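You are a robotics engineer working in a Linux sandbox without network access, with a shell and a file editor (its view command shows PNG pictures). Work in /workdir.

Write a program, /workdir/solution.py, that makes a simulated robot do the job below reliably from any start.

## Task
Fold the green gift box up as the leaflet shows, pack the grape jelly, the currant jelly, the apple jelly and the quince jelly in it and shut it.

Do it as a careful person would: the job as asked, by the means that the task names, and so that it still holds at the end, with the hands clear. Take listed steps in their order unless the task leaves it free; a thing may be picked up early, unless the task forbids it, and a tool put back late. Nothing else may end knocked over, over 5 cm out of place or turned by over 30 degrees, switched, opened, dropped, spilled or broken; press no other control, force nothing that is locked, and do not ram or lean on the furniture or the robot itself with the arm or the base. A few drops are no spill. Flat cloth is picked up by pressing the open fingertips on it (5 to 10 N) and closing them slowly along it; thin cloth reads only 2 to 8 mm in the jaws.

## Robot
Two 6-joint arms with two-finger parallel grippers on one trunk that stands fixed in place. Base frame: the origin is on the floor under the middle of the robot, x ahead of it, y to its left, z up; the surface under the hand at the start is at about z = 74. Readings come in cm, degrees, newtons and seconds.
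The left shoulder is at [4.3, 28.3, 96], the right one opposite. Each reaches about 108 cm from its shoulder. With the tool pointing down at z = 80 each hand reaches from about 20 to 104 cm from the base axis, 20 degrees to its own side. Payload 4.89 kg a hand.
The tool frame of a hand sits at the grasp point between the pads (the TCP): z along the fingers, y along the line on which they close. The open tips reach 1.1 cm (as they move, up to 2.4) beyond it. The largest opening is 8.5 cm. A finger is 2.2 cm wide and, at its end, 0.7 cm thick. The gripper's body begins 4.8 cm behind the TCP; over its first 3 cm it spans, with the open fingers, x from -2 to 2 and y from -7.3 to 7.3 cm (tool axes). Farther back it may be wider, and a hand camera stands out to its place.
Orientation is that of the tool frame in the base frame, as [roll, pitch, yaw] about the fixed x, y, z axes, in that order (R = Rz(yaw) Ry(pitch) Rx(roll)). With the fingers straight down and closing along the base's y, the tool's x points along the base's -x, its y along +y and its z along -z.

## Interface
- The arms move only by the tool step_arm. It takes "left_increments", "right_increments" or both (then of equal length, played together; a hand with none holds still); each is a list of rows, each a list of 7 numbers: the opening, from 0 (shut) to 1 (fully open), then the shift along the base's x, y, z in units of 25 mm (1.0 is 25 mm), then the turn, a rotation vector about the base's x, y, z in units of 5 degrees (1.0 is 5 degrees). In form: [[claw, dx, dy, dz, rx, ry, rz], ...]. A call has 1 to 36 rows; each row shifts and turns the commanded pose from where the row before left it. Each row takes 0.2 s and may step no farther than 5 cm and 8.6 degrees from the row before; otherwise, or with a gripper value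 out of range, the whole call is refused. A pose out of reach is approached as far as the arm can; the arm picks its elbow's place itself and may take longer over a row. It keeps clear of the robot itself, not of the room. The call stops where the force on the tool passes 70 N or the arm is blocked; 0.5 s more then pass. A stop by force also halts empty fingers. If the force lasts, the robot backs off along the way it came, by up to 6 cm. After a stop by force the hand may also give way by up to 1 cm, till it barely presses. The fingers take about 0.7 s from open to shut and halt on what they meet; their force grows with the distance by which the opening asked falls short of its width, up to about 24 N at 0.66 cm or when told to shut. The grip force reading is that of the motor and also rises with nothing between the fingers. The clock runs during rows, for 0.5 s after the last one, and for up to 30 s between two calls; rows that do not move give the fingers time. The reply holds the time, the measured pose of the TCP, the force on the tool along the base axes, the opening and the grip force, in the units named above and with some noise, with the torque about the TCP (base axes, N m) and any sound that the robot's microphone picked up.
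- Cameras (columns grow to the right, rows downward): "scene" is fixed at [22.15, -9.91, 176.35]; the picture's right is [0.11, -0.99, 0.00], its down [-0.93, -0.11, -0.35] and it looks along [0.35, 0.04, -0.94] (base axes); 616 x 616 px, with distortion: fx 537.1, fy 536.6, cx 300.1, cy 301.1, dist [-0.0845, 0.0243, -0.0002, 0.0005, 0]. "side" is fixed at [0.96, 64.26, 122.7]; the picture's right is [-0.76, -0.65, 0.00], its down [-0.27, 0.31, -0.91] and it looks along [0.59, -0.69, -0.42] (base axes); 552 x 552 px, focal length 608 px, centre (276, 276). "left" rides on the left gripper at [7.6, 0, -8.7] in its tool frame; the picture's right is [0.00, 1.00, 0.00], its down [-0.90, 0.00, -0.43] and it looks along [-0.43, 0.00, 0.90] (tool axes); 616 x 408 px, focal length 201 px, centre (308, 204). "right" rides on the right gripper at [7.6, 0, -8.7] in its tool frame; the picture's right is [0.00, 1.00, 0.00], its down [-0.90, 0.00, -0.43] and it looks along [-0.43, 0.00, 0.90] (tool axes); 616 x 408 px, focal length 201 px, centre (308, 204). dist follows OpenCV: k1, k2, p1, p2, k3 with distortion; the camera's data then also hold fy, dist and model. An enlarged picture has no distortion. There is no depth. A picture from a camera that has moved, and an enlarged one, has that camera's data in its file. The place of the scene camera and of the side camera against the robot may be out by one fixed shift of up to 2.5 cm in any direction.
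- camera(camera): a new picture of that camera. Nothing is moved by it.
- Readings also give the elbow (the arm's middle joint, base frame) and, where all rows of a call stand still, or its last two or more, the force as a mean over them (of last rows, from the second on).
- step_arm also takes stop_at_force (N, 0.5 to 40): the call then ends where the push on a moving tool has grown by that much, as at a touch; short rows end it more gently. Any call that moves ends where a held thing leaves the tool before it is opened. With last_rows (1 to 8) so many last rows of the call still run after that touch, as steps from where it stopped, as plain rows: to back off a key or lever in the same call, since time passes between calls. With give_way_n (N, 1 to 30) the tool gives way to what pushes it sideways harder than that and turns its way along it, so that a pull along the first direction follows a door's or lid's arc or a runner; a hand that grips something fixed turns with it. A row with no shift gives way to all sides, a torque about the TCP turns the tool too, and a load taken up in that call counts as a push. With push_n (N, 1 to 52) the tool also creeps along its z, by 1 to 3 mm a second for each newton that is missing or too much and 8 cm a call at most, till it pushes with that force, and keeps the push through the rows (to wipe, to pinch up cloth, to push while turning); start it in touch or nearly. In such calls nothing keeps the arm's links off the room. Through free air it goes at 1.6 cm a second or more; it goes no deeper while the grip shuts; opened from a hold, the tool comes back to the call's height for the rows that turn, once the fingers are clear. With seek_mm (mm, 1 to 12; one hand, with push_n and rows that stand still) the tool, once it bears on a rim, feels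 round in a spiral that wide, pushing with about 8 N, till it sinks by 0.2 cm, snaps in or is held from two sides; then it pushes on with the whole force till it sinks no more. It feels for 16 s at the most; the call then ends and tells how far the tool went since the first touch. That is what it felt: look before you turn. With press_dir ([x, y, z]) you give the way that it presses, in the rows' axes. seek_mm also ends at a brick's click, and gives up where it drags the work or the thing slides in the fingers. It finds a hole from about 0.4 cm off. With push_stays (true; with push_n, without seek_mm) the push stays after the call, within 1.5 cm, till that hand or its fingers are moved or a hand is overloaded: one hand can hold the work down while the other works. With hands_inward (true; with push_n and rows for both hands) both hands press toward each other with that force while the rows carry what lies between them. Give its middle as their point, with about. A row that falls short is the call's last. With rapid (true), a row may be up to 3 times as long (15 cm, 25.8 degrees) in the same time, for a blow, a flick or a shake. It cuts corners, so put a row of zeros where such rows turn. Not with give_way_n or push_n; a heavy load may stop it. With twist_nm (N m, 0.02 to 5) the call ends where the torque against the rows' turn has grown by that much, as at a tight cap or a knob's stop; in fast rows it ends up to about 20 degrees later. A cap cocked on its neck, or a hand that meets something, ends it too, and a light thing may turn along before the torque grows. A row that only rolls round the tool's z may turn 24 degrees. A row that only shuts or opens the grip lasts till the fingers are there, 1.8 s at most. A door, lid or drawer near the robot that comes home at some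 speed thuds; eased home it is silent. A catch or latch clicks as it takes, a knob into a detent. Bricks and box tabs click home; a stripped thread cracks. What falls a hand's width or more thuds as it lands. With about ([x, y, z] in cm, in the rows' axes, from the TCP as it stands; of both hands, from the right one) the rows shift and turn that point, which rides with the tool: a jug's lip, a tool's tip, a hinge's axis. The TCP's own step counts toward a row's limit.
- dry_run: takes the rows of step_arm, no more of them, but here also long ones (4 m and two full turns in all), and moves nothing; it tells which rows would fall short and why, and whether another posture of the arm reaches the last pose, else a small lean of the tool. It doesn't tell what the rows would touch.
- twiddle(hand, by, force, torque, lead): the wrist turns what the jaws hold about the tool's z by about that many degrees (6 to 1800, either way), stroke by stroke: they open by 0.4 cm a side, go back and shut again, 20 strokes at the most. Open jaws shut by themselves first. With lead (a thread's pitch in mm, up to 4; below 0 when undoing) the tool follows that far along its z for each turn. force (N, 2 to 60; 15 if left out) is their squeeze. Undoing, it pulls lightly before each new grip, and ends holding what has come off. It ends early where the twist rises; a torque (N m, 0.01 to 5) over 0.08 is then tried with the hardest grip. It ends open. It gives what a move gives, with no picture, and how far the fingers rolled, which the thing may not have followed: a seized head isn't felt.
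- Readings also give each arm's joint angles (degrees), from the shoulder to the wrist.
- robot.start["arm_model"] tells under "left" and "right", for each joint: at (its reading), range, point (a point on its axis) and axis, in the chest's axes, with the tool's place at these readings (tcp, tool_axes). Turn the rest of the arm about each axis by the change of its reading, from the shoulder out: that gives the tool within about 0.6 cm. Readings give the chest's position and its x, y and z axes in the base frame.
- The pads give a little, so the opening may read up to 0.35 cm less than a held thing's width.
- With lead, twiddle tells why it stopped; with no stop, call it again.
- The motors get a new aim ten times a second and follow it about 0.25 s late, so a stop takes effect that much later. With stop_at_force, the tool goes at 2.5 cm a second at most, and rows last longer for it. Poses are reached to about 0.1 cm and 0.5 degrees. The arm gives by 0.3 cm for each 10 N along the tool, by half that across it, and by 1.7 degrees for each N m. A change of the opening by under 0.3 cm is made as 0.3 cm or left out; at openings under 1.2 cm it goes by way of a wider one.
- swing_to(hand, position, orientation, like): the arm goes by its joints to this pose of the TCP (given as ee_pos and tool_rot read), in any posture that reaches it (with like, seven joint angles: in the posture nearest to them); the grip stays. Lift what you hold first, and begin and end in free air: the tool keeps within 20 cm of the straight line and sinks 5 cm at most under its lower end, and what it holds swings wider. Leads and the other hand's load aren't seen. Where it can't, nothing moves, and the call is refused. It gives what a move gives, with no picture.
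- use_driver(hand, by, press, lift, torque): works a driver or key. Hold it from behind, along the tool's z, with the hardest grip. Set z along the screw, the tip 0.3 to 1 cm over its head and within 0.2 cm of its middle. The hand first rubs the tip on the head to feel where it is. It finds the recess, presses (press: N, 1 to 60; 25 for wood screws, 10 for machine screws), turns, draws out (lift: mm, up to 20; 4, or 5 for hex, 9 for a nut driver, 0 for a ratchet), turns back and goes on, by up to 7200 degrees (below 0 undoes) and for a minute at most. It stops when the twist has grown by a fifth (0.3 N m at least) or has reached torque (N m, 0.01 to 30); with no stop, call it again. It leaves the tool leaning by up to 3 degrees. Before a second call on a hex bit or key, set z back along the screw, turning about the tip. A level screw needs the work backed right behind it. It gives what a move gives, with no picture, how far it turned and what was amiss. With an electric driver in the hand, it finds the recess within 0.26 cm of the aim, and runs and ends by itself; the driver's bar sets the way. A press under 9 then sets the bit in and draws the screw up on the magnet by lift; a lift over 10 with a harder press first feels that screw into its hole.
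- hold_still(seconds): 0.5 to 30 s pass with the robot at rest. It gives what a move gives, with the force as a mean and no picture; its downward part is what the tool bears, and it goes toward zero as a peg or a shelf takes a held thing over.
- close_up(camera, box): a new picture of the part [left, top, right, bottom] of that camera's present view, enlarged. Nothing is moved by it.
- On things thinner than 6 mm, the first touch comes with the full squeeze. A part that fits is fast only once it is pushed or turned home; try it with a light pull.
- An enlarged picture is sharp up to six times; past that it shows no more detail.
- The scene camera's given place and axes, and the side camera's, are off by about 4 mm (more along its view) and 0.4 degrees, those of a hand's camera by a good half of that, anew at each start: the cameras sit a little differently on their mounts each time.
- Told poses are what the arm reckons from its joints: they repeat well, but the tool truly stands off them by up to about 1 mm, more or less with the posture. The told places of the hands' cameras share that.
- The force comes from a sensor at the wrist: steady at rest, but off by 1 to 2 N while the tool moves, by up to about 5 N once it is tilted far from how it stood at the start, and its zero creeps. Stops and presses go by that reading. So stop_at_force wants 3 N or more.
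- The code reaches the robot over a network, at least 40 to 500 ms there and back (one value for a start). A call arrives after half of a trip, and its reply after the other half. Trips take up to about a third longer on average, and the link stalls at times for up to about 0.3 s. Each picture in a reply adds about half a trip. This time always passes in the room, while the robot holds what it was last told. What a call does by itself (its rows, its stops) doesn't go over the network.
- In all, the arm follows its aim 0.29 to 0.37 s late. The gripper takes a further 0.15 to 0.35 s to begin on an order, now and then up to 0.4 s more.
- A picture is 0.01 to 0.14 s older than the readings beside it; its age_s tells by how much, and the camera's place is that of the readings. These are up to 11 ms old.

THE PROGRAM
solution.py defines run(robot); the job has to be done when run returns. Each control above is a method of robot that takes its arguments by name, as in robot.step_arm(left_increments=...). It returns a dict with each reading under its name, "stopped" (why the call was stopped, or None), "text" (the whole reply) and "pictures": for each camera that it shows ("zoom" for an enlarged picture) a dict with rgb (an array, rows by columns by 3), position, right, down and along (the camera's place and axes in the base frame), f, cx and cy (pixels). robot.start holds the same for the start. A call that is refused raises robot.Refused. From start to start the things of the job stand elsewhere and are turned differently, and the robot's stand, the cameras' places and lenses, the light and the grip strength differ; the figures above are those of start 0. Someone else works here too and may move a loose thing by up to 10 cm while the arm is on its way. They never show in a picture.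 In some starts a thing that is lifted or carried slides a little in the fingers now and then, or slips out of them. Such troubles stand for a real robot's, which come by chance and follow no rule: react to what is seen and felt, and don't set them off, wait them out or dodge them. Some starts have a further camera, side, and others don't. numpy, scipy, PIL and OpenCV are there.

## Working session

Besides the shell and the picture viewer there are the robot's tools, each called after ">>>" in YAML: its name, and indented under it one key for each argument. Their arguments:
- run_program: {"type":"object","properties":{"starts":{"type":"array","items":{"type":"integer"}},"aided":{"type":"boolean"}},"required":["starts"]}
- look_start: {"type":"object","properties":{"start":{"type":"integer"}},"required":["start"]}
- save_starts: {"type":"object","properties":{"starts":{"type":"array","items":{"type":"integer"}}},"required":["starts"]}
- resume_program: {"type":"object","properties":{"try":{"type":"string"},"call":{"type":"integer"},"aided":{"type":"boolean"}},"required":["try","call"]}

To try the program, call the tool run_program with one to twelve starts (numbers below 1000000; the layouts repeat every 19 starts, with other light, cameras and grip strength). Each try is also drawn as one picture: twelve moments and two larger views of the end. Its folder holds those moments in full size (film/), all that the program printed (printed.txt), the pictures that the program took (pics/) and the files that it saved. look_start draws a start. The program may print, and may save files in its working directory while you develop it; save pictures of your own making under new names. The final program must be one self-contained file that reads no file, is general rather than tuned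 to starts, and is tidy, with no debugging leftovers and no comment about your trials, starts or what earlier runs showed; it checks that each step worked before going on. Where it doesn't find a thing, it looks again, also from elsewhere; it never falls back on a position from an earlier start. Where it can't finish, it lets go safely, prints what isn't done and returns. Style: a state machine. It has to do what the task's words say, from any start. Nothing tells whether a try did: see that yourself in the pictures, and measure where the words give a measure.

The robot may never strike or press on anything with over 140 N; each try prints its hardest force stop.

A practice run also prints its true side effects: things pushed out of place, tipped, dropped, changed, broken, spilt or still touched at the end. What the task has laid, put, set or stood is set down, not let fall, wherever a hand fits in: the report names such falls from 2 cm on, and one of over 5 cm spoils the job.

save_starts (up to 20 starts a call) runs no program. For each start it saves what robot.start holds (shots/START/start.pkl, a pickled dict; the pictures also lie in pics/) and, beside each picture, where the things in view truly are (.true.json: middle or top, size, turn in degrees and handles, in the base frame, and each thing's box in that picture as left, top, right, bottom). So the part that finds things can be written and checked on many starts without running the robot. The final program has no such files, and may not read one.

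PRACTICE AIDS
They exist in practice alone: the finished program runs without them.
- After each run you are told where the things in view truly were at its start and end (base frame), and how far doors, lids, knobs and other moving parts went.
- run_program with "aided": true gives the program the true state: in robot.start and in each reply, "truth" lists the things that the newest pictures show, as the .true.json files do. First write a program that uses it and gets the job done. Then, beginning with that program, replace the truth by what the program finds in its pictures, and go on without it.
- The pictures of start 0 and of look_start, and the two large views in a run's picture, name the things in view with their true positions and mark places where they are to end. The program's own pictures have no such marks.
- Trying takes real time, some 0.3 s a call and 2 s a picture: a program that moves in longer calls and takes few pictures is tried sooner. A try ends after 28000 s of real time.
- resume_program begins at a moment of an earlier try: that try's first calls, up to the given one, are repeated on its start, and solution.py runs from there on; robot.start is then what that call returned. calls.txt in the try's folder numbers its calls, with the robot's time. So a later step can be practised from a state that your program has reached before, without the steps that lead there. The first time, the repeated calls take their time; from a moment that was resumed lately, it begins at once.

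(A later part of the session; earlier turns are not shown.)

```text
The box is folded, packed and shut.

start 115: the program ran to its end; ended at 924 s after 403 calls; force stops 0; side effects: none; picture: runs/049_start115/film.png
truly, at the start (base frame, cm): green gift box middle [81.8, -10.3, 74.1], turned 33.0 degrees; grape jelly middle [85.4, 23.2, 76.0], turned -107.0 degrees; green gift box inside top [81.7, -10.1, 74.3], turned 33.0 degrees; currant jelly middle [64.3, -42.5, 76.0], turned -22.0 degrees; apple jelly middle [70.6, 26.6, 76.0], turned -45.0 degrees; quince jelly middle [81.4, -37.8, 76.0], turned -63.0 degrees; green gift box lid flap middle [66.2, 13.5, 74.1], turned to 0.0 degrees (shut 90.0, open 0.0); green gift box lid middle [71.1, 6.0, 74.1], turned to 0.0 degrees (shut 90.0, open 0.0); green gift box left lid wing middle [62.5, 0.6, 74.1], turned to 0.0 degrees (shut 90.0, open 0.0); green gift box right lid wing middle [79.4, 11.8, 74.1], turned to 0.0 degrees (shut 90.0, open 0.0); black two-by-four brick middle [63.3, -57.1, 75.2], turned 93.0 degrees; yellow round brick middle [69.6, -55.6, 75.2], turned -86.0 degrees; green gift box back wall middle [76.3, -1.9, 74.1], turned to -0.0 degrees (shut 90.0, open 0.0); green gift box left front ear middle [78.0, -24.8, 74.1], turned to -0.0 degrees (shut 90.0, open 0.0); green gift box left back ear middle [67.0, -8.1, 74.1], turned to 0.0 degrees (shut 90.0, open 0.0); green gift box left side middle [72.5, -16.4, 74.1], turned to -0.0 degrees (shut 90.0, open 0.0)
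truly, at the end (base frame, cm): green gift box middle [72.6, -10.4, 74.1], turned -8.0 degrees; grape jelly middle [76.4, -7.2, 76.3], turned -25.0 degrees; green gift box inside top [72.7, -10.2, 74.3], turned -8.0 degrees; currant jelly middle [75.7, -12.9, 76.3], turned -120.0 degrees; apple jelly middle [69.6, -6.4, 76.3], turned 41.0 degrees; quince jelly middle [69.0, -11.7, 76.3], turned 19.0 degrees; green gift box wall top middle [71.7, -17.4, 79.3], turned to 88.3 degrees (shut 90.0, open 0.0); yellow round brick middle [69.6, -55.6, 75.2], turned -86.0 degrees; green gift box front wall middle [71.6, -17.7, 76.7], turned to 89.4 degrees (shut 90.0, open 0.0); green gift box inner wall middle [71.7, -17.0, 76.8], turned to 90.9 degrees (shut 90.0, open 0.0); green gift box right front ear middle [77.4, -18.2, 76.7], turned to 89.6 degrees (shut 90.0, open 0.0); black two-by-four brick middle [63.3, -57.1, 75.2], turned 93.0 degrees; green gift box lid flap middle [71.8, -16.6, 77.0], turned to 86.9 degrees (shut 90.0, open 0.0); red two-by-four building plate middle [76.3, -56.9, 74.5], turned -90.0 degrees; green gift box left front ear middle [66.0, -16.6, 76.7], turned to 89.6 degrees (shut 90.0, open 0.0); green gift box left back ear middle [67.9, -2.5, 76.7], turned to 89.5 degrees (shut 90.0, open 0.0)
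truly, parts that move: green gift box lid flap turns from 90 (shut) to 0 (open) degrees: 0 at the start, 0 to 105.7 on the way, 86.9 at the end; green gift box lid turns from 90 (shut) to 0 (open) degrees: 0 at the start, -0.3 to 92.8 on the way, 92.8 at the end; green gift box left lid wing turns from 90 (shut) to 0 (open) degrees: 0 at the start, 0 to 158.3 on the way, 93.9 at the end; green gift box right lid wing turns from 90 (shut) to 0 (open) degrees: 0 at the start, 0 to 157.9 on the way, 93.6 at the end; green gift box back wall turns from 90 (shut) to 0 (open) degrees: -0 at the start, -0 to 90.5 on the way, 87.6 at the end; green gift box left front ear turns from 90 (shut) to 0 (open) degrees: -0 at the start, -71.4 to 149.9 on the way, 89.6 at the end; green gift box left back ear turns from 90 (shut) to 0 (open) degrees: 0 at the start, -71.3 to 152.7 on the way, 89.5 at the end; green gift box left side turns from 90 (shut) to 0 (open) degrees: -0 at the start, -0 to 158.7 on the way, 90 at the end
The box is folded, packed and shut.

start 116: the program ran to its end; ended at 844 s after 446 calls; force stops 0; side effects: none; picture: runs/049_start116/film.png
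truly, at the start (base frame, cm): green gift box middle [78.5, 3.1, 74.1], turned 167.0 degrees; grape jelly middle [78.2, 28.8, 76.0], turned -29.0 degrees; green gift box inside top [78.5, 2.9, 74.3], turned 167.0 degrees; currant jelly middle [76.4, -33.7, 76.0], turned 2.0 degrees; apple jelly middle [64.5, 26.9, 76.0], turned -126.0 degrees; quince jelly middle [86.2, -31.5, 76.0], turned -103.0 degrees; green gift box lid flap middle [72.2, -24.6, 74.1], turned to 0.0 degrees (shut 90.0, open 0.0); yellow round brick middle [69.6, -50.6, 75.2], turned -86.0 degrees; red two-by-four building plate middle [76.3, -51.9, 74.5], turned -90.0 degrees; black two-by-four brick middle [63.3, -52.1, 75.2], turned 93.0 degrees; green gift box right front ear middle [69.8, 15.3, 74.1], turned to -0.0 degrees (shut 90.0, open 0.0); black round brick middle [69.5, -57.1, 75.2], turned 87.0 degrees; green gift box lid middle [74.2, -15.8, 74.1], turned to 0.0 degrees (shut 90.0, open 0.0); green gift box left lid wing middle [84.0, -18.4, 74.1], turned to 0.0 degrees (shut 90.0, open 0.0); green gift box right lid wing middle [64.2, -13.9, 74.1], turned to 0.0 degrees (shut 90.0, open 0.0); green gift box inner wall middle [82.0, 18.4, 74.1], turned to -0.0 degrees (shut 90.0, open 0.0)
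truly, at the end (base frame, cm): green gift box middle [79.9, 1.7, 74.1], turned 162.0 degrees; grape jelly middle [83.8, 2.3, 76.3], turned -137.0 degrees; green gift box inside top [79.8, 1.5, 74.3], turned 162.0 degrees; currant jelly middle [82.2, -2.6, 76.3], turned -106.0 degrees; apple jelly middle [77.4, 4.5, 76.3], turned 126.0 degrees; quince jelly middle [75.7, -0.6, 76.3], turned 149.0 degrees; green gift box right front ear middle [76.6, 10.2, 76.7], turned to 89.6 degrees (shut 90.0, open 0.0); green gift box back wall middle [77.6, -5.5, 76.7], turned to 87.6 degrees (shut 90.0, open 0.0); green gift box wall top middle [82.1, 8.4, 79.3], turned to 87.5 degrees (shut 90.0, open 0.0); green gift box right back ear middle [72.2, -3.3, 76.7], turned to 89.5 degrees (shut 90.0, open 0.0); green gift box left back ear middle [83.2, -6.9, 76.7], turned to 89.5 degrees (shut 90.0, open 0.0); green gift box front wall middle [82.2, 8.7, 76.7], turned to 89.4 degrees (shut 90.0, open 0.0); green gift box inner wall middle [81.9, 8.1, 76.8], turned to 91.7 degrees (shut 90.0, open 0.0); green gift box lid flap middle [81.8, 7.6, 76.8], turned to 85.9 degrees (shut 90.0, open 0.0); yellow round brick middle [69.6, -50.6, 75.2], turned -86.0 degrees; green gift box right side middle [71.6, 4.3, 76.7], turned to 90.0 degrees (shut 90.0, open 0.0)
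truly, parts that move: green gift box lid flap turns from 90 (shut) to 0 (open) degrees: 0 at the start, 0 to 106.6 on the way, 85.9 at the end; green gift box right front ear turns from 90 (shut) to 0 (open) degrees: -0 at the start, -72.3 to 148 on the way, 89.6 at the end; green gift box lid turns from 90 (shut) to 0 (open) degrees: 0 at the start, -0.6 to 93.8 on the way, 93.8 at the end; green gift box left lid wing turns from 90 (shut) to 0 (open) degrees: 0 at the start, 0 to 160.7 on the way, 95.2 at the end; green gift box right lid wing turns from 90 (shut) to 0 (open) degrees: 0 at the start, 0 to 158.4 on the way, 93.8 at the end; green gift box inner wall turns from 90 (shut) to 0 (open) degrees: -0 at the start, -0 to 108.9 on the way, 91.7 at the end; green gift box right side turns from 90 (shut) to 0 (open) degrees: -0 at the start, -0 to 159 on the way, 90 at the end; green gift box right back ear turns from 90 (shut) to 0 (open) degrees: 0 at the start, -72.3 to 152 on the way, 89.5 at the end
The box is folded, packed and shut.

start 117: the program ran to its end; ended at 747 s after 354 calls; force stops 0; side effects: none; picture: runs/049_start117/film.png
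truly, at the start (base frame, cm): green gift box middle [74.0, 2.8, 74.1], turned 161.0 degrees; grape jelly middle [62.5, 32.4, 76.0], turned 108.0 degrees; green gift box inside top [73.9, 2.6, 74.3], turned 161.0 degrees; currant jelly middle [60.5, -33.2, 76.0], turned 119.0 degrees; apple jelly middle [79.5, 31.0, 76.0], turned 160.0 degrees; quince jelly middle [77.5, -28.0, 76.0], turned -57.0 degrees; green gift box right front ear middle [66.6, 15.8, 74.1], turned to -0.0 degrees (shut 90.0, open 0.0); green gift box right lid wing middle [58.1, -12.7, 74.1], turned to 0.0 degrees (shut 90.0, open 0.0); green gift box lid middle [67.8, -15.6, 74.1], turned to 0.0 degrees (shut 90.0, open 0.0); green gift box lid flap middle [64.9, -24.2, 74.1], turned to 0.0 degrees (shut 90.0, open 0.0); green gift box right back ear middle [60.2, -3.1, 74.1], turned to 0.0 degrees (shut 90.0, open 0.0); green gift box inner wall middle [79.0, 17.7, 74.1], turned to -0.0 degrees (shut 90.0, open 0.0); green gift box wall top middle [78.1, 15.0, 74.1], turned to -0.0 degrees (shut 90.0, open 0.0); green gift box back wall middle [70.8, -6.7, 74.1], turned to -0.0 degrees (shut 90.0, open 0.0); green gift box front wall middle [77.2, 12.2, 74.1], turned to -0.0 degrees (shut 90.0, open 0.0); green gift box right side middle [63.4, 6.4, 74.1], turned to -0.0 degrees (shut 90.0, open 0.0)
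truly, at the end (base frame, cm): green gift box middle [62.7, 6.9, 74.1], turned -173.0 degrees; grape jelly middle [65.8, 9.4, 76.3], turned -155.0 degrees; green gift box inside top [62.7, 6.7, 74.3], turned -173.0 degrees; currant jelly middle [66.5, 3.7, 76.3], turned -145.0 degrees; apple jelly middle [58.9, 8.4, 76.3], turned -104.0 degrees; quince jelly middle [59.7, 3.0, 76.3], turned 40.0 degrees; green gift box wall top middle [61.9, 13.9, 79.3], turned to 88.2 degrees (shut 90.0, open 0.0); green gift box back wall middle [63.6, -0.6, 76.7], turned to 87.6 degrees (shut 90.0, open 0.0); green gift box front wall middle [61.8, 14.2, 76.7], turned to 89.4 degrees (shut 90.0, open 0.0); green gift box left front ear middle [67.5, 14.6, 76.7], turned to 89.6 degrees (shut 90.0, open 0.0); green gift box right back ear middle [57.8, -0.9, 76.7], turned to 89.5 degrees (shut 90.0, open 0.0); green gift box inner wall middle [61.9, 13.5, 76.8], turned to 91.0 degrees (shut 90.0, open 0.0); green gift box lid flap middle [62.0, 13.1, 77.1], turned to 87.0 degrees (shut 90.0, open 0.0); green gift box right front ear middle [56.2, 13.2, 76.7], turned to 89.6 degrees (shut 90.0, open 0.0); green gift box left back ear middle [69.3, 0.5, 76.7], turned to 89.5 degrees (shut 90.0, open 0.0); green gift box lid middle [62.8, 6.2, 79.2], turned to 92.7 degrees (shut 90.0, open 0.0)
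truly, parts that move: green gift box right front ear turns from 90 (shut) to 0 (open) degrees: -0 at the start, -72.9 to 151.3 on the way, 89.6 at the end; green gift box right lid wing turns from 90 (shut) to 0 (open) degrees: 0 at the start, 0 to 159.1 on the way, 94.2 at the end; green gift box lid turns from 90 (shut) to 0 (open) degrees: 0 at the start, -0.3 to 92.7 on the way, 92.7 at the end; green gift box lid flap turns from 90 (shut) to 0 (open) degrees: 0 at the start, 0 to 106 on the way, 87 at the end; green gift box right back ear turns from 90 (shut) to 0 (open) degrees: 0 at the start, -72.9 to 151.8 on the way, 89.5 at the end; green gift box inner wall turns from 90 (shut) to 0 (open) degrees: -0 at the start, -0 to 108.5 on the way, 91 at the end; green gift box wall top turns from 90 (shut) to 0 (open) degrees: -0 at the start, -0 to 98.1 on the way, 88.2 at the end; green gift box back wall turns from 90 (shut) to 0 (open) degrees: -0 at the start, -0 to 90.5 on the way, 87.6 at the end
The box is folded, packed and shut.

start 118: the program ran to its end; ended at 768 s after 391 calls; force stops 0; side effects: none; picture: runs/049_start118/film.png
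truly, at the start (base frame, cm): green gift box middle [69.5, -13.5, 74.1], turned -11.0 degrees; grape jelly middle [61.7, 16.9, 76.0], turned 111.0 degrees; green gift box inside top [69.5, -13.3, 74.3], turned -11.0 degrees; currant jelly middle [76.5, -46.6, 76.0], turned -105.0 degrees; apple jelly middle [79.6, 21.8, 76.0], turned -89.0 degrees; quince jelly middle [84.6, -35.2, 76.0], turned 51.0 degrees; green gift box left lid wing middle [63.2, 7.8, 74.1], turned to 0.0 degrees (shut 90.0, open 0.0); green gift box left back ear middle [60.4, -1.7, 74.1], turned to 0.0 degrees (shut 90.0, open 0.0); green gift box lid middle [73.1, 5.6, 74.1], turned to 0.0 degrees (shut 90.0, open 0.0); green gift box lid flap middle [74.8, 14.4, 74.1], turned to 0.0 degrees (shut 90.0, open 0.0); white two-by-three building plate middle [58.3, -66.3, 74.5], turned -92.0 degrees; black two-by-four brick middle [58.3, -57.2, 75.2], turned 93.0 degrees; green gift box back wall middle [71.4, -3.7, 74.1], turned to -0.0 degrees (shut 90.0, open 0.0); green gift box left side middle [58.5, -11.4, 74.1], turned to -0.0 degrees (shut 90.0, open 0.0); black round brick middle [64.5, -62.1, 75.2], turned 87.0 degrees; green gift box right lid wing middle [83.1, 4.0, 74.1], turned to 0.0 degrees (shut 90.0, open 0.0)
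truly, at the end (base frame, cm): green gift box middle [67.8, -17.1, 74.1], turned -7.0 degrees; grape jelly middle [71.7, -14.4, 76.3], turned 14.0 degrees; green gift box inside top [67.9, -17.0, 74.3], turned -7.0 degrees; currant jelly middle [64.3, -18.6, 76.3], turned -22.0 degrees; apple jelly middle [64.8, -12.9, 76.3], turned -6.0 degrees; quince jelly middle [70.8, -19.5, 76.3], turned -46.0 degrees; yellow round brick middle [64.5, -55.7, 75.2], turned -86.0 degrees; red two-by-four building plate middle [71.3, -57.0, 74.5], turned -90.0 degrees; black two-by-four brick middle [58.3, -57.2, 75.2], turned 93.0 degrees; green gift box wall top middle [66.9, -24.2, 79.3], turned to 86.6 degrees (shut 90.0, open 0.0); black round brick middle [64.5, -62.1, 75.2], turned 87.0 degrees; green gift box front wall middle [66.9, -24.5, 76.7], turned to 89.4 degrees (shut 90.0, open 0.0); green gift box right front ear middle [72.6, -24.9, 76.7], turned to 89.6 degrees (shut 90.0, open 0.0); green gift box inner wall middle [67.0, -23.8, 76.8], turned to 92.6 degrees (shut 90.0, open 0.0); green gift box lid flap middle [67.0, -23.4, 77.1], turned to 87.1 degrees (shut 90.0, open 0.0); green gift box left front ear middle [61.3, -23.5, 76.7], turned to 89.6 degrees (shut 90.0, open 0.0)
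truly, parts that move: green gift box left lid wing turns from 90 (shut) to 0 (open) degrees: 0 at the start, 0 to 156.5 on the way, 92.6 at the end; green gift box left back ear turns from 90 (shut) to 0 (open) degrees: 0 at the start, -70.9 to 151.8 on the way, 89.5 at the end; green gift box lid turns from 90 (shut) to 0 (open) degrees: 0 at the start, -0.8 to 92.6 on the way, 92.6 at the end; green gift box lid flap turns from 90 (shut) to 0 (open) degrees: 0 at the start, 0 to 106.4 on the way, 87.1 at the end; green gift box back wall turns from 90 (shut) to 0 (open) degrees: -0 at the start, -0 to 90.5 on the way, 87.5 at the end; green gift box left side turns from 90 (shut) to 0 (open) degrees: -0 at the start, -0 to 158.5 on the way, 90 at the end; green gift box right lid wing turns from 90 (shut) to 0 (open) degrees: 0 at the start, 0 to 159.3 on the way, 94.2 at the end; green gift box left front ear turns from 90 (shut) to 0 (open) degrees: -0 at the start, -70.9 to 148.6 on the way, 89.6 at the end
The box is folded, packed and shut.

start 119: the program ran to its end; ended at 706 s after 347 calls; force stops 0; side effects: none; picture: runs/049_start119/film.png
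truly, at the start (base frame, cm): green gift box middle [66.6, 6.7, 74.1], turned 168.0 degrees; grape jelly middle [78.2, 27.2, 76.0], turned 128.0 degrees; green gift box inside top [66.5, 6.6, 74.3], turned 168.0 degrees; currant jelly middle [76.3, -39.0, 76.0], turned 91.0 degrees; apple jelly middle [53.6, 32.4, 76.0], turned 117.0 degrees; quince jelly middle [80.5, -25.4, 76.0], turned -111.0 degrees; white two-by-three building plate middle [53.3, -61.3, 74.5], turned -92.0 degrees; green gift box inner wall middle [69.8, 22.1, 74.1], turned to -0.0 degrees (shut 90.0, open 0.0); black two-by-four brick middle [53.3, -52.2, 75.2], turned 93.0 degrees; green gift box wall top middle [69.2, 19.3, 74.1], turned to -0.0 degrees (shut 90.0, open 0.0); green gift box front wall middle [68.6, 16.5, 74.1], turned to -0.0 degrees (shut 90.0, open 0.0); green gift box right front ear middle [57.7, 18.8, 74.1], turned to -0.0 degrees (shut 90.0, open 0.0); black round brick middle [59.5, -57.1, 75.2], turned 87.0 degrees; yellow round brick middle [59.5, -50.7, 75.2], turned -86.0 degrees; green gift box left front ear middle [79.6, 14.2, 74.1], turned to -0.0 degrees (shut 90.0, open 0.0); green gift box right side middle [55.6, 9.0, 74.1], turned to -0.0 degrees (shut 90.0, open 0.0)
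truly, at the end (base frame, cm): green gift box middle [63.7, 4.5, 74.1], turned 179.0 degrees; grape jelly middle [67.2, 6.6, 76.3], turned -143.0 degrees; green gift box inside top [63.7, 4.3, 74.3], turned 179.0 degrees; currant jelly middle [67.2, 1.0, 76.3], turned -179.0 degrees; apple jelly middle [60.5, 6.4, 76.3], turned 28.0 degrees; quince jelly middle [60.3, 1.0, 76.3], turned 159.0 degrees; green gift box wall top middle [63.8, 11.6, 79.3], turned to 87.8 degrees (shut 90.0, open 0.0); green gift box back wall middle [63.7, -3.1, 76.7], turned to 87.6 degrees (shut 90.0, open 0.0); green gift box front wall middle [63.8, 11.9, 76.7], turned to 89.4 degrees (shut 90.0, open 0.0); green gift box inner wall middle [63.8, 11.2, 76.8], turned to 91.4 degrees (shut 90.0, open 0.0); green gift box lid flap middle [63.8, 10.7, 77.0], turned to 86.9 degrees (shut 90.0, open 0.0); green gift box left back ear middle [69.5, -2.7, 76.7], turned to 89.5 degrees (shut 90.0, open 0.0); green gift box right front ear middle [58.1, 11.6, 76.7], turned to 89.6 degrees (shut 90.0, open 0.0); green gift box right back ear middle [57.9, -2.6, 76.7], turned to 89.5 degrees (shut 90.0, open 0.0); green gift box left front ear middle [69.5, 11.5, 76.7], turned to 89.6 degrees (shut 90.0, open 0.0); green gift box lid middle [63.7, 3.7, 79.2], turned to 92.8 degrees (shut 90.0, open 0.0)
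truly, parts that move: green gift box inner wall turns from 90 (shut) to 0 (open) degrees: -0 at the start, -0 to 108.7 on the way, 91.4 at the end; green gift box wall top turns from 90 (shut) to 0 (open) degrees: -0 at the start, -0 to 98.2 on the way, 87.8 at the end; green gift box front wall turns from 90 (shut) to 0 (open) degrees: -0 at the start, -0 to 90.5 on the way, 89.4 at the end; green gift box right front ear turns from 90 (shut) to 0 (open) degrees: -0 at the start, -71 to 150.5 on the way, 89.6 at the end; green gift box left front ear turns from 90 (shut) to 0 (open) degrees: -0 at the start, -69.5 to 150 on the way, 89.6 at the end; green gift box right side turns from 90 (shut) to 0 (open) degrees: -0 at the start, -0 to 158.6 on the way, 90 at the end; green gift box lid flap turns from 90 (shut) to 0 (open) degrees: 0 at the start, 0 to 103.2 on the way, 86.9 at the end; green gift box lid turns from 90 (shut) to 0 (open) degrees: 0 at the start, -0.3 to 92.8 on the way, 92.8 at the end
The box is folded, packed and shut.

start 120: the program ran to its end; ended at 814 s after 350 calls; force stops 0; side effects: none; picture: runs/049_start120/film.png
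truly, at the start (base frame, cm): green gift box middle [63.9, 1.7, 74.1], turned -169.0 degrees; grape jelly middle [59.6, 31.8, 76.0], turned 16.0 degrees; green gift box inside top [63.9, 1.6, 74.3], turned -169.0 degrees; currant jelly middle [54.8, -32.3, 76.0], turned -116.0 degrees; apple jelly middle [82.8, 32.2, 76.0], turned 86.0 degrees; quince jelly middle [77.7, -35.2, 76.0], turned 25.0 degrees; green gift box inner wall middle [61.0, 17.2, 74.1], turned to -0.0 degrees (shut 90.0, open 0.0); green gift box right front ear middle [51.0, 9.5, 74.1], turned to -0.0 degrees (shut 90.0, open 0.0); green gift box wall top middle [61.5, 14.4, 74.1], turned to -0.0 degrees (shut 90.0, open 0.0); green gift box front wall middle [62.0, 11.6, 74.1], turned to -0.0 degrees (shut 90.0, open 0.0); green gift box right side middle [52.8, -0.3, 74.1], turned to -0.0 degrees (shut 90.0, open 0.0); green gift box left front ear middle [73.0, 13.6, 74.1], turned to -0.0 degrees (shut 90.0, open 0.0); green gift box lid flap middle [69.0, -26.2, 74.1], turned to 0.0 degrees (shut 90.0, open 0.0); green gift box left side middle [74.9, 3.8, 74.1], turned to -0.0 degrees (shut 90.0, open 0.0); yellow round brick middle [59.6, -50.6, 75.2], turned -86.0 degrees; red two-by-four building plate middle [66.3, -51.9, 74.5], turned -90.0 degrees
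truly, at the end (base frame, cm): green gift box middle [68.2, 10.4, 74.1], turned 165.0 degrees; grape jelly middle [71.9, 11.7, 76.3], turned 91.0 degrees; green gift box inside top [68.2, 10.2, 74.3], turned 165.0 degrees; currant jelly middle [70.7, 6.0, 76.3], turned 155.0 degrees; apple jelly middle [65.5, 13.0, 76.3], turned -19.0 degrees; quince jelly middle [64.1, 7.5, 76.3], turned 100.0 degrees; green gift box wall top middle [70.1, 17.2, 79.3], turned to 88.0 degrees (shut 90.0, open 0.0); green gift box right front ear middle [64.5, 18.7, 76.7], turned to 89.6 degrees (shut 90.0, open 0.0); green gift box front wall middle [70.1, 17.5, 76.7], turned to 89.4 degrees (shut 90.0, open 0.0); green gift box inner wall middle [70.0, 16.8, 76.8], turned to 91.2 degrees (shut 90.0, open 0.0); green gift box lid flap middle [69.8, 16.4, 77.0], turned to 86.6 degrees (shut 90.0, open 0.0); green gift box left back ear middle [72.0, 2.0, 76.7], turned to 89.5 degrees (shut 90.0, open 0.0); green gift box back wall middle [66.3, 3.1, 76.7], turned to 87.6 degrees (shut 90.0, open 0.0); green gift box left front ear middle [75.6, 15.7, 76.7], turned to 89.6 degrees (shut 90.0, open 0.0); leaflet middle [93.9, -7.4, 87.3], turned -105.0 degrees; green gift box right back ear middle [60.8, 5.0, 76.7], turned to 89.5 degrees (shut 90.0, open 0.0)
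truly, parts that move: green gift box inner wall turns from 90 (shut) to 0 (open) degrees: -0 at the start, -0 to 108.4 on the way, 91.2 at the end; green gift box right front ear turns from 90 (shut) to 0 (open) degrees: -0 at the start, -72.6 to 148.4 on the way, 89.6 at the end; green gift box wall top turns from 90 (shut) to 0 (open) degrees: -0 at the start, -0 to 98.1 on the way, 88 at the end; green gift box front wall turns from 90 (shut) to 0 (open) degrees: -0 at the start, -0 to 90.5 on the way, 89.4 at the end; green gift box right side turns from 90 (shut) to 0 (open) degrees: -0 at the start, -0 to 159 on the way, 90 at the end; green gift box left front ear turns from 90 (shut) to 0 (open) degrees: -0 at the start, -68.3 to 152.8 on the way, 89.6 at the end; green gift box lid flap turns from 90 (shut) to 0 (open) degrees: 0 at the start, 0 to 106.8 on the way, 86.6 at the end; green gift box left side turns from 90 (shut) to 0 (open) degrees: -0 at the start, -0 to 157.7 on the way, 90 at the end
The box is folded, packed and shut.

start 121: the program ran to its end; ended at 717 s after 352 calls; force stops 0; side effects: none; picture: runs/049_start121/film.png
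truly, at the start (base frame, cm): green gift box middle [80.3, -7.1, 74.1], turned 178.0 degrees; grape jelly middle [76.3, 20.8, 76.0], turned 51.0 degrees; green gift box inside top [80.3, -7.3, 74.3], turned 178.0 degrees; currant jelly middle [97.8, -37.5, 76.0], turned 59.0 degrees; apple jelly middle [76.8, 27.9, 76.0], turned 178.0 degrees; quince jelly middle [70.6, -43.0, 76.0], turned 42.0 degrees; green gift box right lid wing middle [69.6, -26.6, 74.1], turned to 0.0 degrees (shut 90.0, open 0.0); green gift box right back ear middle [68.9, -16.7, 74.1], turned to 0.0 degrees (shut 90.0, open 0.0); green gift box right front ear middle [69.4, 3.2, 74.1], turned to -0.0 degrees (shut 90.0, open 0.0); green gift box lid middle [79.8, -26.5, 74.1], turned to 0.0 degrees (shut 90.0, open 0.0); green gift box right side middle [69.1, -6.8, 74.1], turned to -0.0 degrees (shut 90.0, open 0.0); green gift box lid flap middle [79.5, -35.5, 74.1], turned to 0.0 degrees (shut 90.0, open 0.0); green gift box back wall middle [80.1, -17.1, 74.1], turned to -0.0 degrees (shut 90.0, open 0.0); black two-by-four brick middle [63.3, -57.2, 75.2], turned 93.0 degrees; green gift box inner wall middle [80.8, 8.6, 74.1], turned to -0.0 degrees (shut 90.0, open 0.0); green gift box wall top middle [80.7, 5.7, 74.1], turned to -0.0 degrees (shut 90.0, open 0.0)
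truly, at the end (base frame, cm): green gift box middle [71.4, -4.8, 74.1], turned -162.0 degrees; grape jelly middle [73.9, -1.8, 76.3], turned 115.0 degrees; green gift box inside top [71.5, -5.0, 74.3], turned -162.0 degrees; currant jelly middle [75.8, -7.0, 76.3], turned -27.0 degrees; apple jelly middle [67.5, -4.0, 76.3], turned -73.0 degrees; quince jelly middle [69.3, -9.3, 76.3], turned 150.0 degrees; green gift box wall top middle [69.2, 1.9, 79.3], turned to 87.2 degrees (shut 90.0, open 0.0); green gift box right back ear middle [68.2, -13.4, 76.7], turned to 89.5 degrees (shut 90.0, open 0.0); green gift box left front ear middle [74.6, 3.7, 76.7], turned to 89.6 degrees (shut 90.0, open 0.0); green gift box front wall middle [69.1, 2.3, 76.7], turned to 89.4 degrees (shut 90.0, open 0.0); green gift box back wall middle [73.8, -11.9, 76.7], turned to 87.6 degrees (shut 90.0, open 0.0); green gift box inner wall middle [69.3, 1.6, 76.8], turned to 92.0 degrees (shut 90.0, open 0.0); green gift box lid flap middle [69.5, 1.2, 77.0], turned to 86.9 degrees (shut 90.0, open 0.0); green gift box right front ear middle [63.8, 0.1, 76.7], turned to 89.6 degrees (shut 90.0, open 0.0); yellow round brick middle [69.5, -55.7, 75.2], turned -86.0 degrees; green gift box left back ear middle [79.2, -9.7, 76.7], turned to 89.5 degrees (shut 90.0, open 0.0)
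truly, parts that move: green gift box right lid wing turns from 90 (shut) to 0 (open) degrees: 0 at the start, 0 to 157.1 on the way, 93 at the end; green gift box right back ear turns from 90 (shut) to 0 (open) degrees: 0 at the start, -69.3 to 153.8 on the way, 89.5 at the end; green gift box right front ear turns from 90 (shut) to 0 (open) degrees: -0 at the start, -69.3 to 148 on the way, 89.6 at the end; green gift box lid turns from 90 (shut) to 0 (open) degrees: 0 at the start, -0.4 to 92.8 on the way, 92.8 at the end; green gift box right side turns from 90 (shut) to 0 (open) degrees: -0 at the start, -0 to 158 on the way, 90 at the end; green gift box lid flap turns from 90 (shut) to 0 (open) degrees: 0 at the start, 0 to 106.2 on the way, 86.9 at the end; green gift box back wall turns from 90 (shut) to 0 (open) degrees: -0 at the start, -0.1 to 90.5 on the way, 87.6 at the end; green gift box inner wall turns from 90 (shut) to 0 (open) degrees: -0 at the start, -0 to 108.6 on the way, 92 at the end
The box is folded, packed and shut.

start 122: the program ran to its end; ended at 798 s after 381 calls; force stops 0; side effects: none; picture: runs/049_start122/film.png
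truly, at the start (base frame, cm): green gift box middle [68.6, 10.6, 74.1], turned 157.0 degrees; grape jelly middle [69.8, 33.9, 76.0], turned 170.0 degrees; green gift box inside top [68.5, 10.4, 74.3], turned 157.0 degrees; currant jelly middle [69.2, -35.4, 76.0], turned 105.0 degrees; apple jelly middle [87.3, 27.2, 76.0], turned -77.0 degrees; quince jelly middle [76.3, -31.2, 76.0], turned 119.0 degrees; green gift box right front ear middle [62.1, 24.1, 74.1], turned to -0.0 degrees (shut 90.0, open 0.0); green gift box wall top middle [73.6, 22.4, 74.1], turned to -0.0 degrees (shut 90.0, open 0.0); green gift box front wall middle [72.4, 19.8, 74.1], turned to -0.0 degrees (shut 90.0, open 0.0); green gift box inner wall middle [74.7, 25.1, 74.1], turned to -0.0 degrees (shut 90.0, open 0.0); green gift box right side middle [58.2, 14.9, 74.1], turned to -0.0 degrees (shut 90.0, open 0.0); green gift box lid flap middle [57.5, -15.6, 74.1], turned to 0.0 degrees (shut 90.0, open 0.0); yellow round brick middle [64.6, -50.6, 75.2], turned -86.0 degrees; green gift box left lid wing middle [70.3, -11.5, 74.1], turned to 0.0 degrees (shut 90.0, open 0.0); green gift box right back ear middle [54.4, 5.8, 74.1], turned to 0.0 degrees (shut 90.0, open 0.0); green gift box left front ear middle [82.8, 15.4, 74.1], turned to -0.0 degrees (shut 90.0, open 0.0)
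truly, at the end (base frame, cm): green gift box middle [68.2, 7.9, 74.1], turned -175.0 degrees; grape jelly middle [71.3, 10.3, 76.3], turned -96.0 degrees; green gift box inside top [68.2, 7.7, 74.3], turned -175.0 degrees; currant jelly middle [71.8, 4.8, 76.3], turned -161.0 degrees; apple jelly middle [64.7, 9.8, 76.3], turned -162.0 degrees; quince jelly middle [65.1, 4.1, 76.3], turned -146.0 degrees; green gift box wall top middle [67.6, 15.0, 79.3], turned to 86.5 degrees (shut 90.0, open 0.0); green gift box back wall middle [68.8, 0.4, 76.7], turned to 87.5 degrees (shut 90.0, open 0.0); green gift box front wall middle [67.5, 15.3, 76.7], turned to 89.4 degrees (shut 90.0, open 0.0); green gift box right back ear middle [63.0, 0.3, 76.7], turned to 89.5 degrees (shut 90.0, open 0.0); green gift box left front ear middle [73.3, 15.5, 76.7], turned to 89.6 degrees (shut 90.0, open 0.0); green gift box inner wall middle [67.6, 14.6, 76.8], turned to 92.6 degrees (shut 90.0, open 0.0); green gift box lid flap middle [67.6, 14.2, 77.1], turned to 86.9 degrees (shut 90.0, open 0.0); green gift box left back ear middle [74.5, 1.3, 76.7], turned to 89.5 degrees (shut 90.0, open 0.0); green gift box right front ear middle [61.9, 14.5, 76.7], turned to 89.6 degrees (shut 90.0, open 0.0); green gift box lid middle [68.2, 7.2, 79.2], turned to 92.7 degrees (shut 90.0, open 0.0)
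truly, parts that move: green gift box right front ear turns from 90 (shut) to 0 (open) degrees: -0 at the start, -72.8 to 147.1 on the way, 89.6 at the end; green gift box wall top turns from 90 (shut) to 0 (open) degrees: -0 at the start, -0 to 98 on the way, 86.5 at the end; green gift box front wall turns from 90 (shut) to 0 (open) degrees: -0 at the start, -0 to 90.5 on the way, 89.4 at the end; green gift box inner wall turns from 90 (shut) to 0 (open) degrees: -0 at the start, -0 to 109 on the way, 92.6 at the end; green gift box right side turns from 90 (shut) to 0 (open) degrees: -0 at the start, -0 to 159.1 on the way, 90 at the end; green gift box lid flap turns from 90 (shut) to 0 (open) degrees: 0 at the start, 0 to 105.9 on the way, 86.9 at the end; green gift box left lid wing turns from 90 (shut) to 0 (open) degrees: 0 at the start, 0 to 157.3 on the way, 93.2 at the end; green gift box right back ear turns from 90 (shut) to 0 (open) degrees: 0 at the start, -72.7 to 153.3 on the way, 89.5 at the end
The box is folded, packed and shut.

start 126: the program ran to its end; ended at 893 s after 431 calls; force stops 0; side effects: none; picture: runs/049_start126/film.png
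truly, at the start (base frame, cm): green gift box middle [74.2, -6.1, 74.1], turned 8.0 degrees; grape jelly middle [81.2, 25.9, 76.0], turned -105.0 degrees; green gift box inside top [74.2, -6.0, 74.3], turned 8.0 degrees; currant jelly middle [68.2, -37.3, 76.0], turned -137.0 degrees; apple jelly middle [88.8, 22.6, 76.0], turned -45.0 degrees; quince jelly middle [87.4, -46.5, 76.0], turned -60.0 degrees; green gift box left front ear middle [64.5, -17.6, 74.1], turned to -0.0 degrees (shut 90.0, open 0.0); green gift box lid flap middle [70.2, 22.0, 74.1], turned to 0.0 degrees (shut 90.0, open 0.0); green gift box inner wall middle [76.4, -21.7, 74.1], turned to -0.0 degrees (shut 90.0, open 0.0); green gift box wall top middle [76.0, -18.9, 74.1], turned to -0.0 degrees (shut 90.0, open 0.0); green gift box front wall middle [75.6, -16.0, 74.1], turned to -0.0 degrees (shut 90.0, open 0.0); green gift box lid middle [71.5, 13.1, 74.1], turned to 0.0 degrees (shut 90.0, open 0.0); green gift box left lid wing middle [61.4, 12.0, 74.1], turned to 0.0 degrees (shut 90.0, open 0.0); green gift box left side middle [63.1, -7.7, 74.1], turned to -0.0 degrees (shut 90.0, open 0.0); green gift box right lid wing middle [81.5, 14.8, 74.1], turned to 0.0 degrees (shut 90.0, open 0.0); green gift box right front ear middle [86.7, -14.5, 74.1], turned to -0.0 degrees (shut 90.0, open 0.0)
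truly, at the end (base frame, cm): green gift box middle [79.7, -5.5, 74.1], turned 7.0 degrees; grape jelly middle [82.7, -1.6, 76.3], turned -114.0 degrees; green gift box inside top [79.7, -5.3, 74.3], turned 7.0 degrees; currant jelly middle [83.3, -7.1, 76.3], turned 140.0 degrees; apple jelly middle [76.0, -2.0, 76.3], turned 141.0 degrees; quince jelly middle [76.6, -7.6, 76.3], turned 82.0 degrees; green gift box left front ear middle [74.9, -13.2, 76.6], turned to 89.6 degrees (shut 90.0, open 0.0); green gift box wall top middle [80.5, -12.5, 79.3], turned to 88.3 degrees (shut 90.0, open 0.0); green gift box left back ear middle [73.2, 0.9, 76.6], turned to 89.5 degrees (shut 90.0, open 0.0); green gift box back wall middle [78.9, 2.0, 76.7], turned to 87.6 degrees (shut 90.0, open 0.0); green gift box front wall middle [80.6, -12.8, 76.7], turned to 89.4 degrees (shut 90.0, open 0.0); green gift box inner wall middle [80.5, -12.1, 76.8], turned to 90.9 degrees (shut 90.0, open 0.0); green gift box lid flap middle [80.5, -11.7, 77.0], turned to 86.8 degrees (shut 90.0, open 0.0); yellow round brick middle [74.5, -55.7, 75.2], turned -86.0 degrees; black two-by-four brick middle [68.3, -57.2, 75.2], turned 93.0 degrees; green gift box right back ear middle [84.7, 2.3, 76.7], turned to 89.5 degrees (shut 90.0, open 0.0)
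truly, parts that move: green gift box left front ear turns from 90 (shut) to 0 (open) degrees: -0 at the start, -72.6 to 150.5 on the way, 89.6 at the end; green gift box lid flap turns from 90 (shut) to 0 (open) degrees: 0 at the start, 0 to 106.2 on the way, 86.8 at the end; green gift box inner wall turns from 90 (shut) to 0 (open) degrees: -0 at the start, -0 to 109.1 on the way, 90.9 at the end; green gift box wall top turns from 90 (shut) to 0 (open) degrees: -0 at the start, -0 to 98.2 on the way, 88.3 at the end; green gift box front wall turns from 90 (shut) to 0 (open) degrees: -0 at the start, -0 to 90.5 on the way, 89.4 at the end; green gift box lid turns from 90 (shut) to 0 (open) degrees: 0 at the start, -2.7 to 92.9 on the way, 92.9 at the end; green gift box left lid wing turns from 90 (shut) to 0 (open) degrees: 0 at the start, 0 to 156.7 on the way, 92.8 at the end; green gift box left side turns from 90 (shut) to 0 (open) degrees: -0 at the start, -0 to 159.1 on the way, 91.1 at the end
pack the apple jelly: the jar came down on something
The box is folded, packed and shut.
```

View /workdir/runs/049_start126/film.png

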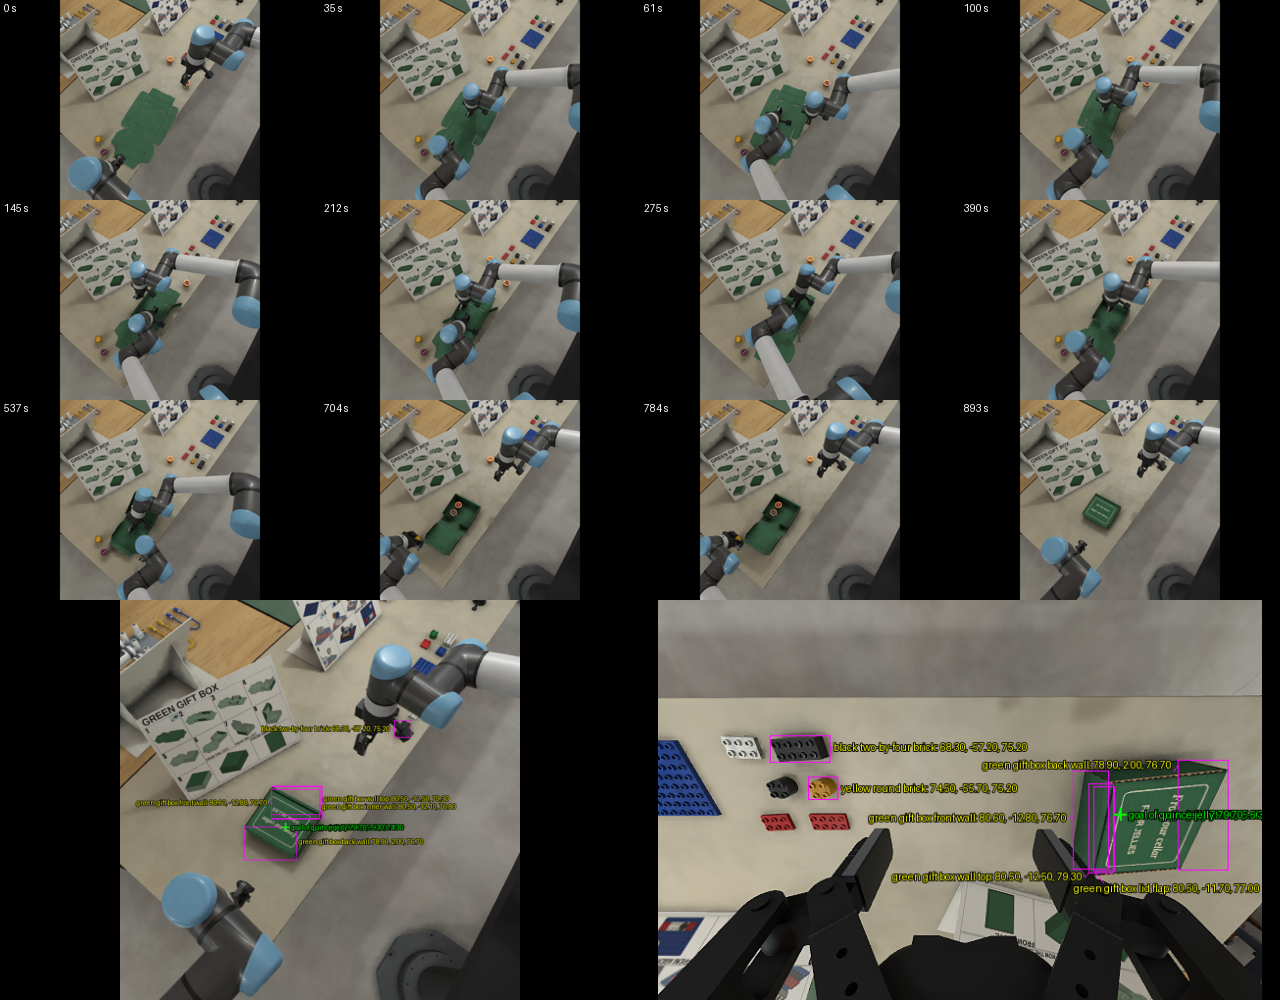

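```bash
cd /workdir && cp solution.py dev/v2_clean.py && cat runs/049_start126/printed.txt && ls runs/049_start126 && sed -n 230,435p runs/049_start126/calls.txt | cut -c1-220
```

```text
pack the apple jelly: the jar came down on something
The box is folded, packed and shut.
calls.txt
film
film.png
pics
printed.txt
solution.py
230 453.7 s step_arm
231 453.9 s camera
232 454.1 s camera
233 457.6 s step_arm
234 457.7 s camera
235 457.9 s camera
236 461.1 s step_arm
237 462.2 s step_arm
238 463.6 s step_arm
239 464.6 s step_arm
240 465.6 s step_arm
241 469.6 s step_arm
242 469.7 s camera
243 469.9 s camera
244 474.0 s step_arm
245 475.5 s step_arm
246 476.9 s step_arm
247 478.1 s step_arm
248 479.1 s step_arm
249 480.7 s step_arm
250 482.1 s step_arm
251 483.1 s step_arm
252 486.6 s step_arm
253 489.4 s step_arm
254 491.7 s step_arm
255 492.9 s step_arm
256 498.1 s step_arm
257 498.2 s camera
258 498.4 s camera
259 502.6 s step_arm
260 504.1 s step_arm
261 505.5 s step_arm
262 506.7 s step_arm
263 507.7 s step_arm
264 509.3 s step_arm
265 510.7 s step_arm
266 514.3 s step_arm
267 518.7 s step_arm
268 526.5 s step_arm
269 529.1 s step_arm
270 532.9 s step_arm
271 533.0 s camera
272 533.2 s camera
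273 537.3 s step_arm
274 538.8 s step_arm
275 540.2 s step_arm
276 541.4 s step_arm
277 542.4 s step_arm
278 544.0 s step_arm
279 545.3 s step_arm
280 549.0 s step_arm
281 553.4 s step_arm
282 561.2 s step_arm
283 563.8 s step_arm
284 566.2 s step_arm
285 570.6 s step_arm
286 572.4 s step_arm
287 575.7 s step_arm
288 575.8 s camera
289 576.0 s camera
290 579.9 s step_arm
291 580.1 s camera
292 580.3 s camera
293 586.3 s step_arm
294 587.3 s step_arm
295 589.8 s step_arm
296 591.2 s step_arm
297 594.2 s step_arm
298 594.3 s camera
299 594.5 s camera
300 597.9 s step_arm
301 598.0 s camera
302 598.2 s camera
303 606.0 s step_arm
304 607.4 s step_arm
305 608.4 s step_arm
306 609.4 s step_arm
307 610.4 s step_arm
308 613.6 s step_arm
309 615.0 s step_arm
310 618.0 s step_arm
311 618.1 s camera
312 618.3 s camera
313 624.9 s step_arm
314 625.0 s camera
315 629.0 s step_arm
316 632.0 s step_arm
317 634.2 s step_arm
318 637.4 s step_arm
319 640.9 s step_arm
320 644.3 s step_arm
321 644.4 s camera
322 644.6 s camera
323 647.0 s step_arm
324 650.0 s step_arm
325 651.6 s step_arm
326 654.0 s step_arm
327 655.8 s step_arm
328 658.0 s step_arm
329 658.2 s camera
330 663.3 s step_arm
331 663.4 s camera
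332 667.2 s step_arm
333 670.0 s step_arm
334 671.4 s step_arm
335 673.8 s step_arm
336 677.2 s step_arm
337 677.3 s camera
338 677.5 s camera
339 679.0 s step_arm
340 682.0 s step_arm
341 683.6 s step_arm
342 685.8 s step_arm
343 687.5 s step_arm
344 689.7 s step_arm
345 689.9 s camera
346 697.7 s step_arm
347 697.8 s camera
348 701.7 s step_arm
349 704.5 s step_arm
350 706.7 s step_arm
351 710.4 s step_arm
352 713.5 s step_arm
353 716.9 s step_arm
354 717.0 s camera
355 717.2 s camera
356 719.5 s step_arm
357 721.3 s step_arm
358 729.3 s step_arm
359 736.5 s step_arm
360 738.1 s step_arm
361 740.5 s step_arm
362 742.3 s step_arm
363 743.9 s step_arm
364 748.3 s step_arm
365 748.4 s camera
366 748.6 s camera
367 752.2 s step_arm
368 752.3 s camera
369 752.5 s camera
370 758.5 s step_arm
371 758.7 s camera
372 761.3 s step_arm
373 761.5 s camera
374 765.4 s step_arm
375 765.5 s camera
376 769.5 s step_arm
377 769.6 s camera
378 775.8 s step_arm
379 781.0 s step_arm
380 784.0 s step_arm
381 785.7 s step_arm
382 789.3 s step_arm
383 791.7 s step_arm
384 795.1 s step_arm
385 795.2 s camera
386 795.5 s camera
387 796.9 s step_arm
388 799.9 s step_arm
389 801.5 s step_arm
390 803.8 s step_arm
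391 805.6 s step_arm
392 807.8 s step_arm
393 808.0 s camera
394 814.3 s step_arm
395 814.5 s camera
396 818.2 s step_arm
397 821.0 s step_arm
398 822.4 s step_arm
399 824.8 s step_arm
400 828.8 s step_arm
401 829.0 s camera
402 829.2 s camera
403 830.6 s step_arm
404 833.7 s step_arm
405 835.2 s step_arm
406 837.6 s step_arm
407 839.4 s step_arm
408 841.5 s step_arm
409 841.7 s camera
410 844.6 s step_arm
411 844.7 s camera
412 844.9 s camera
413 849.4 s step_arm
414 849.5 s camera
415 849.7 s camera
416 853.5 s step_arm
417 854.5 s step_arm
418 860.0 s step_arm
419 867.0 s step_arm
420 871.0 s step_arm
421 873.0 s step_arm
422 874.0 s step_arm
423 875.4 s step_arm
424 877.2 s step_arm
425 883.0 s step_arm
426 884.6 s step_arm
427 886.1 s step_arm
428 890.0 s step_arm
429 890.1 s camera
430 890.3 s camera
431 893.0 s step_arm
```

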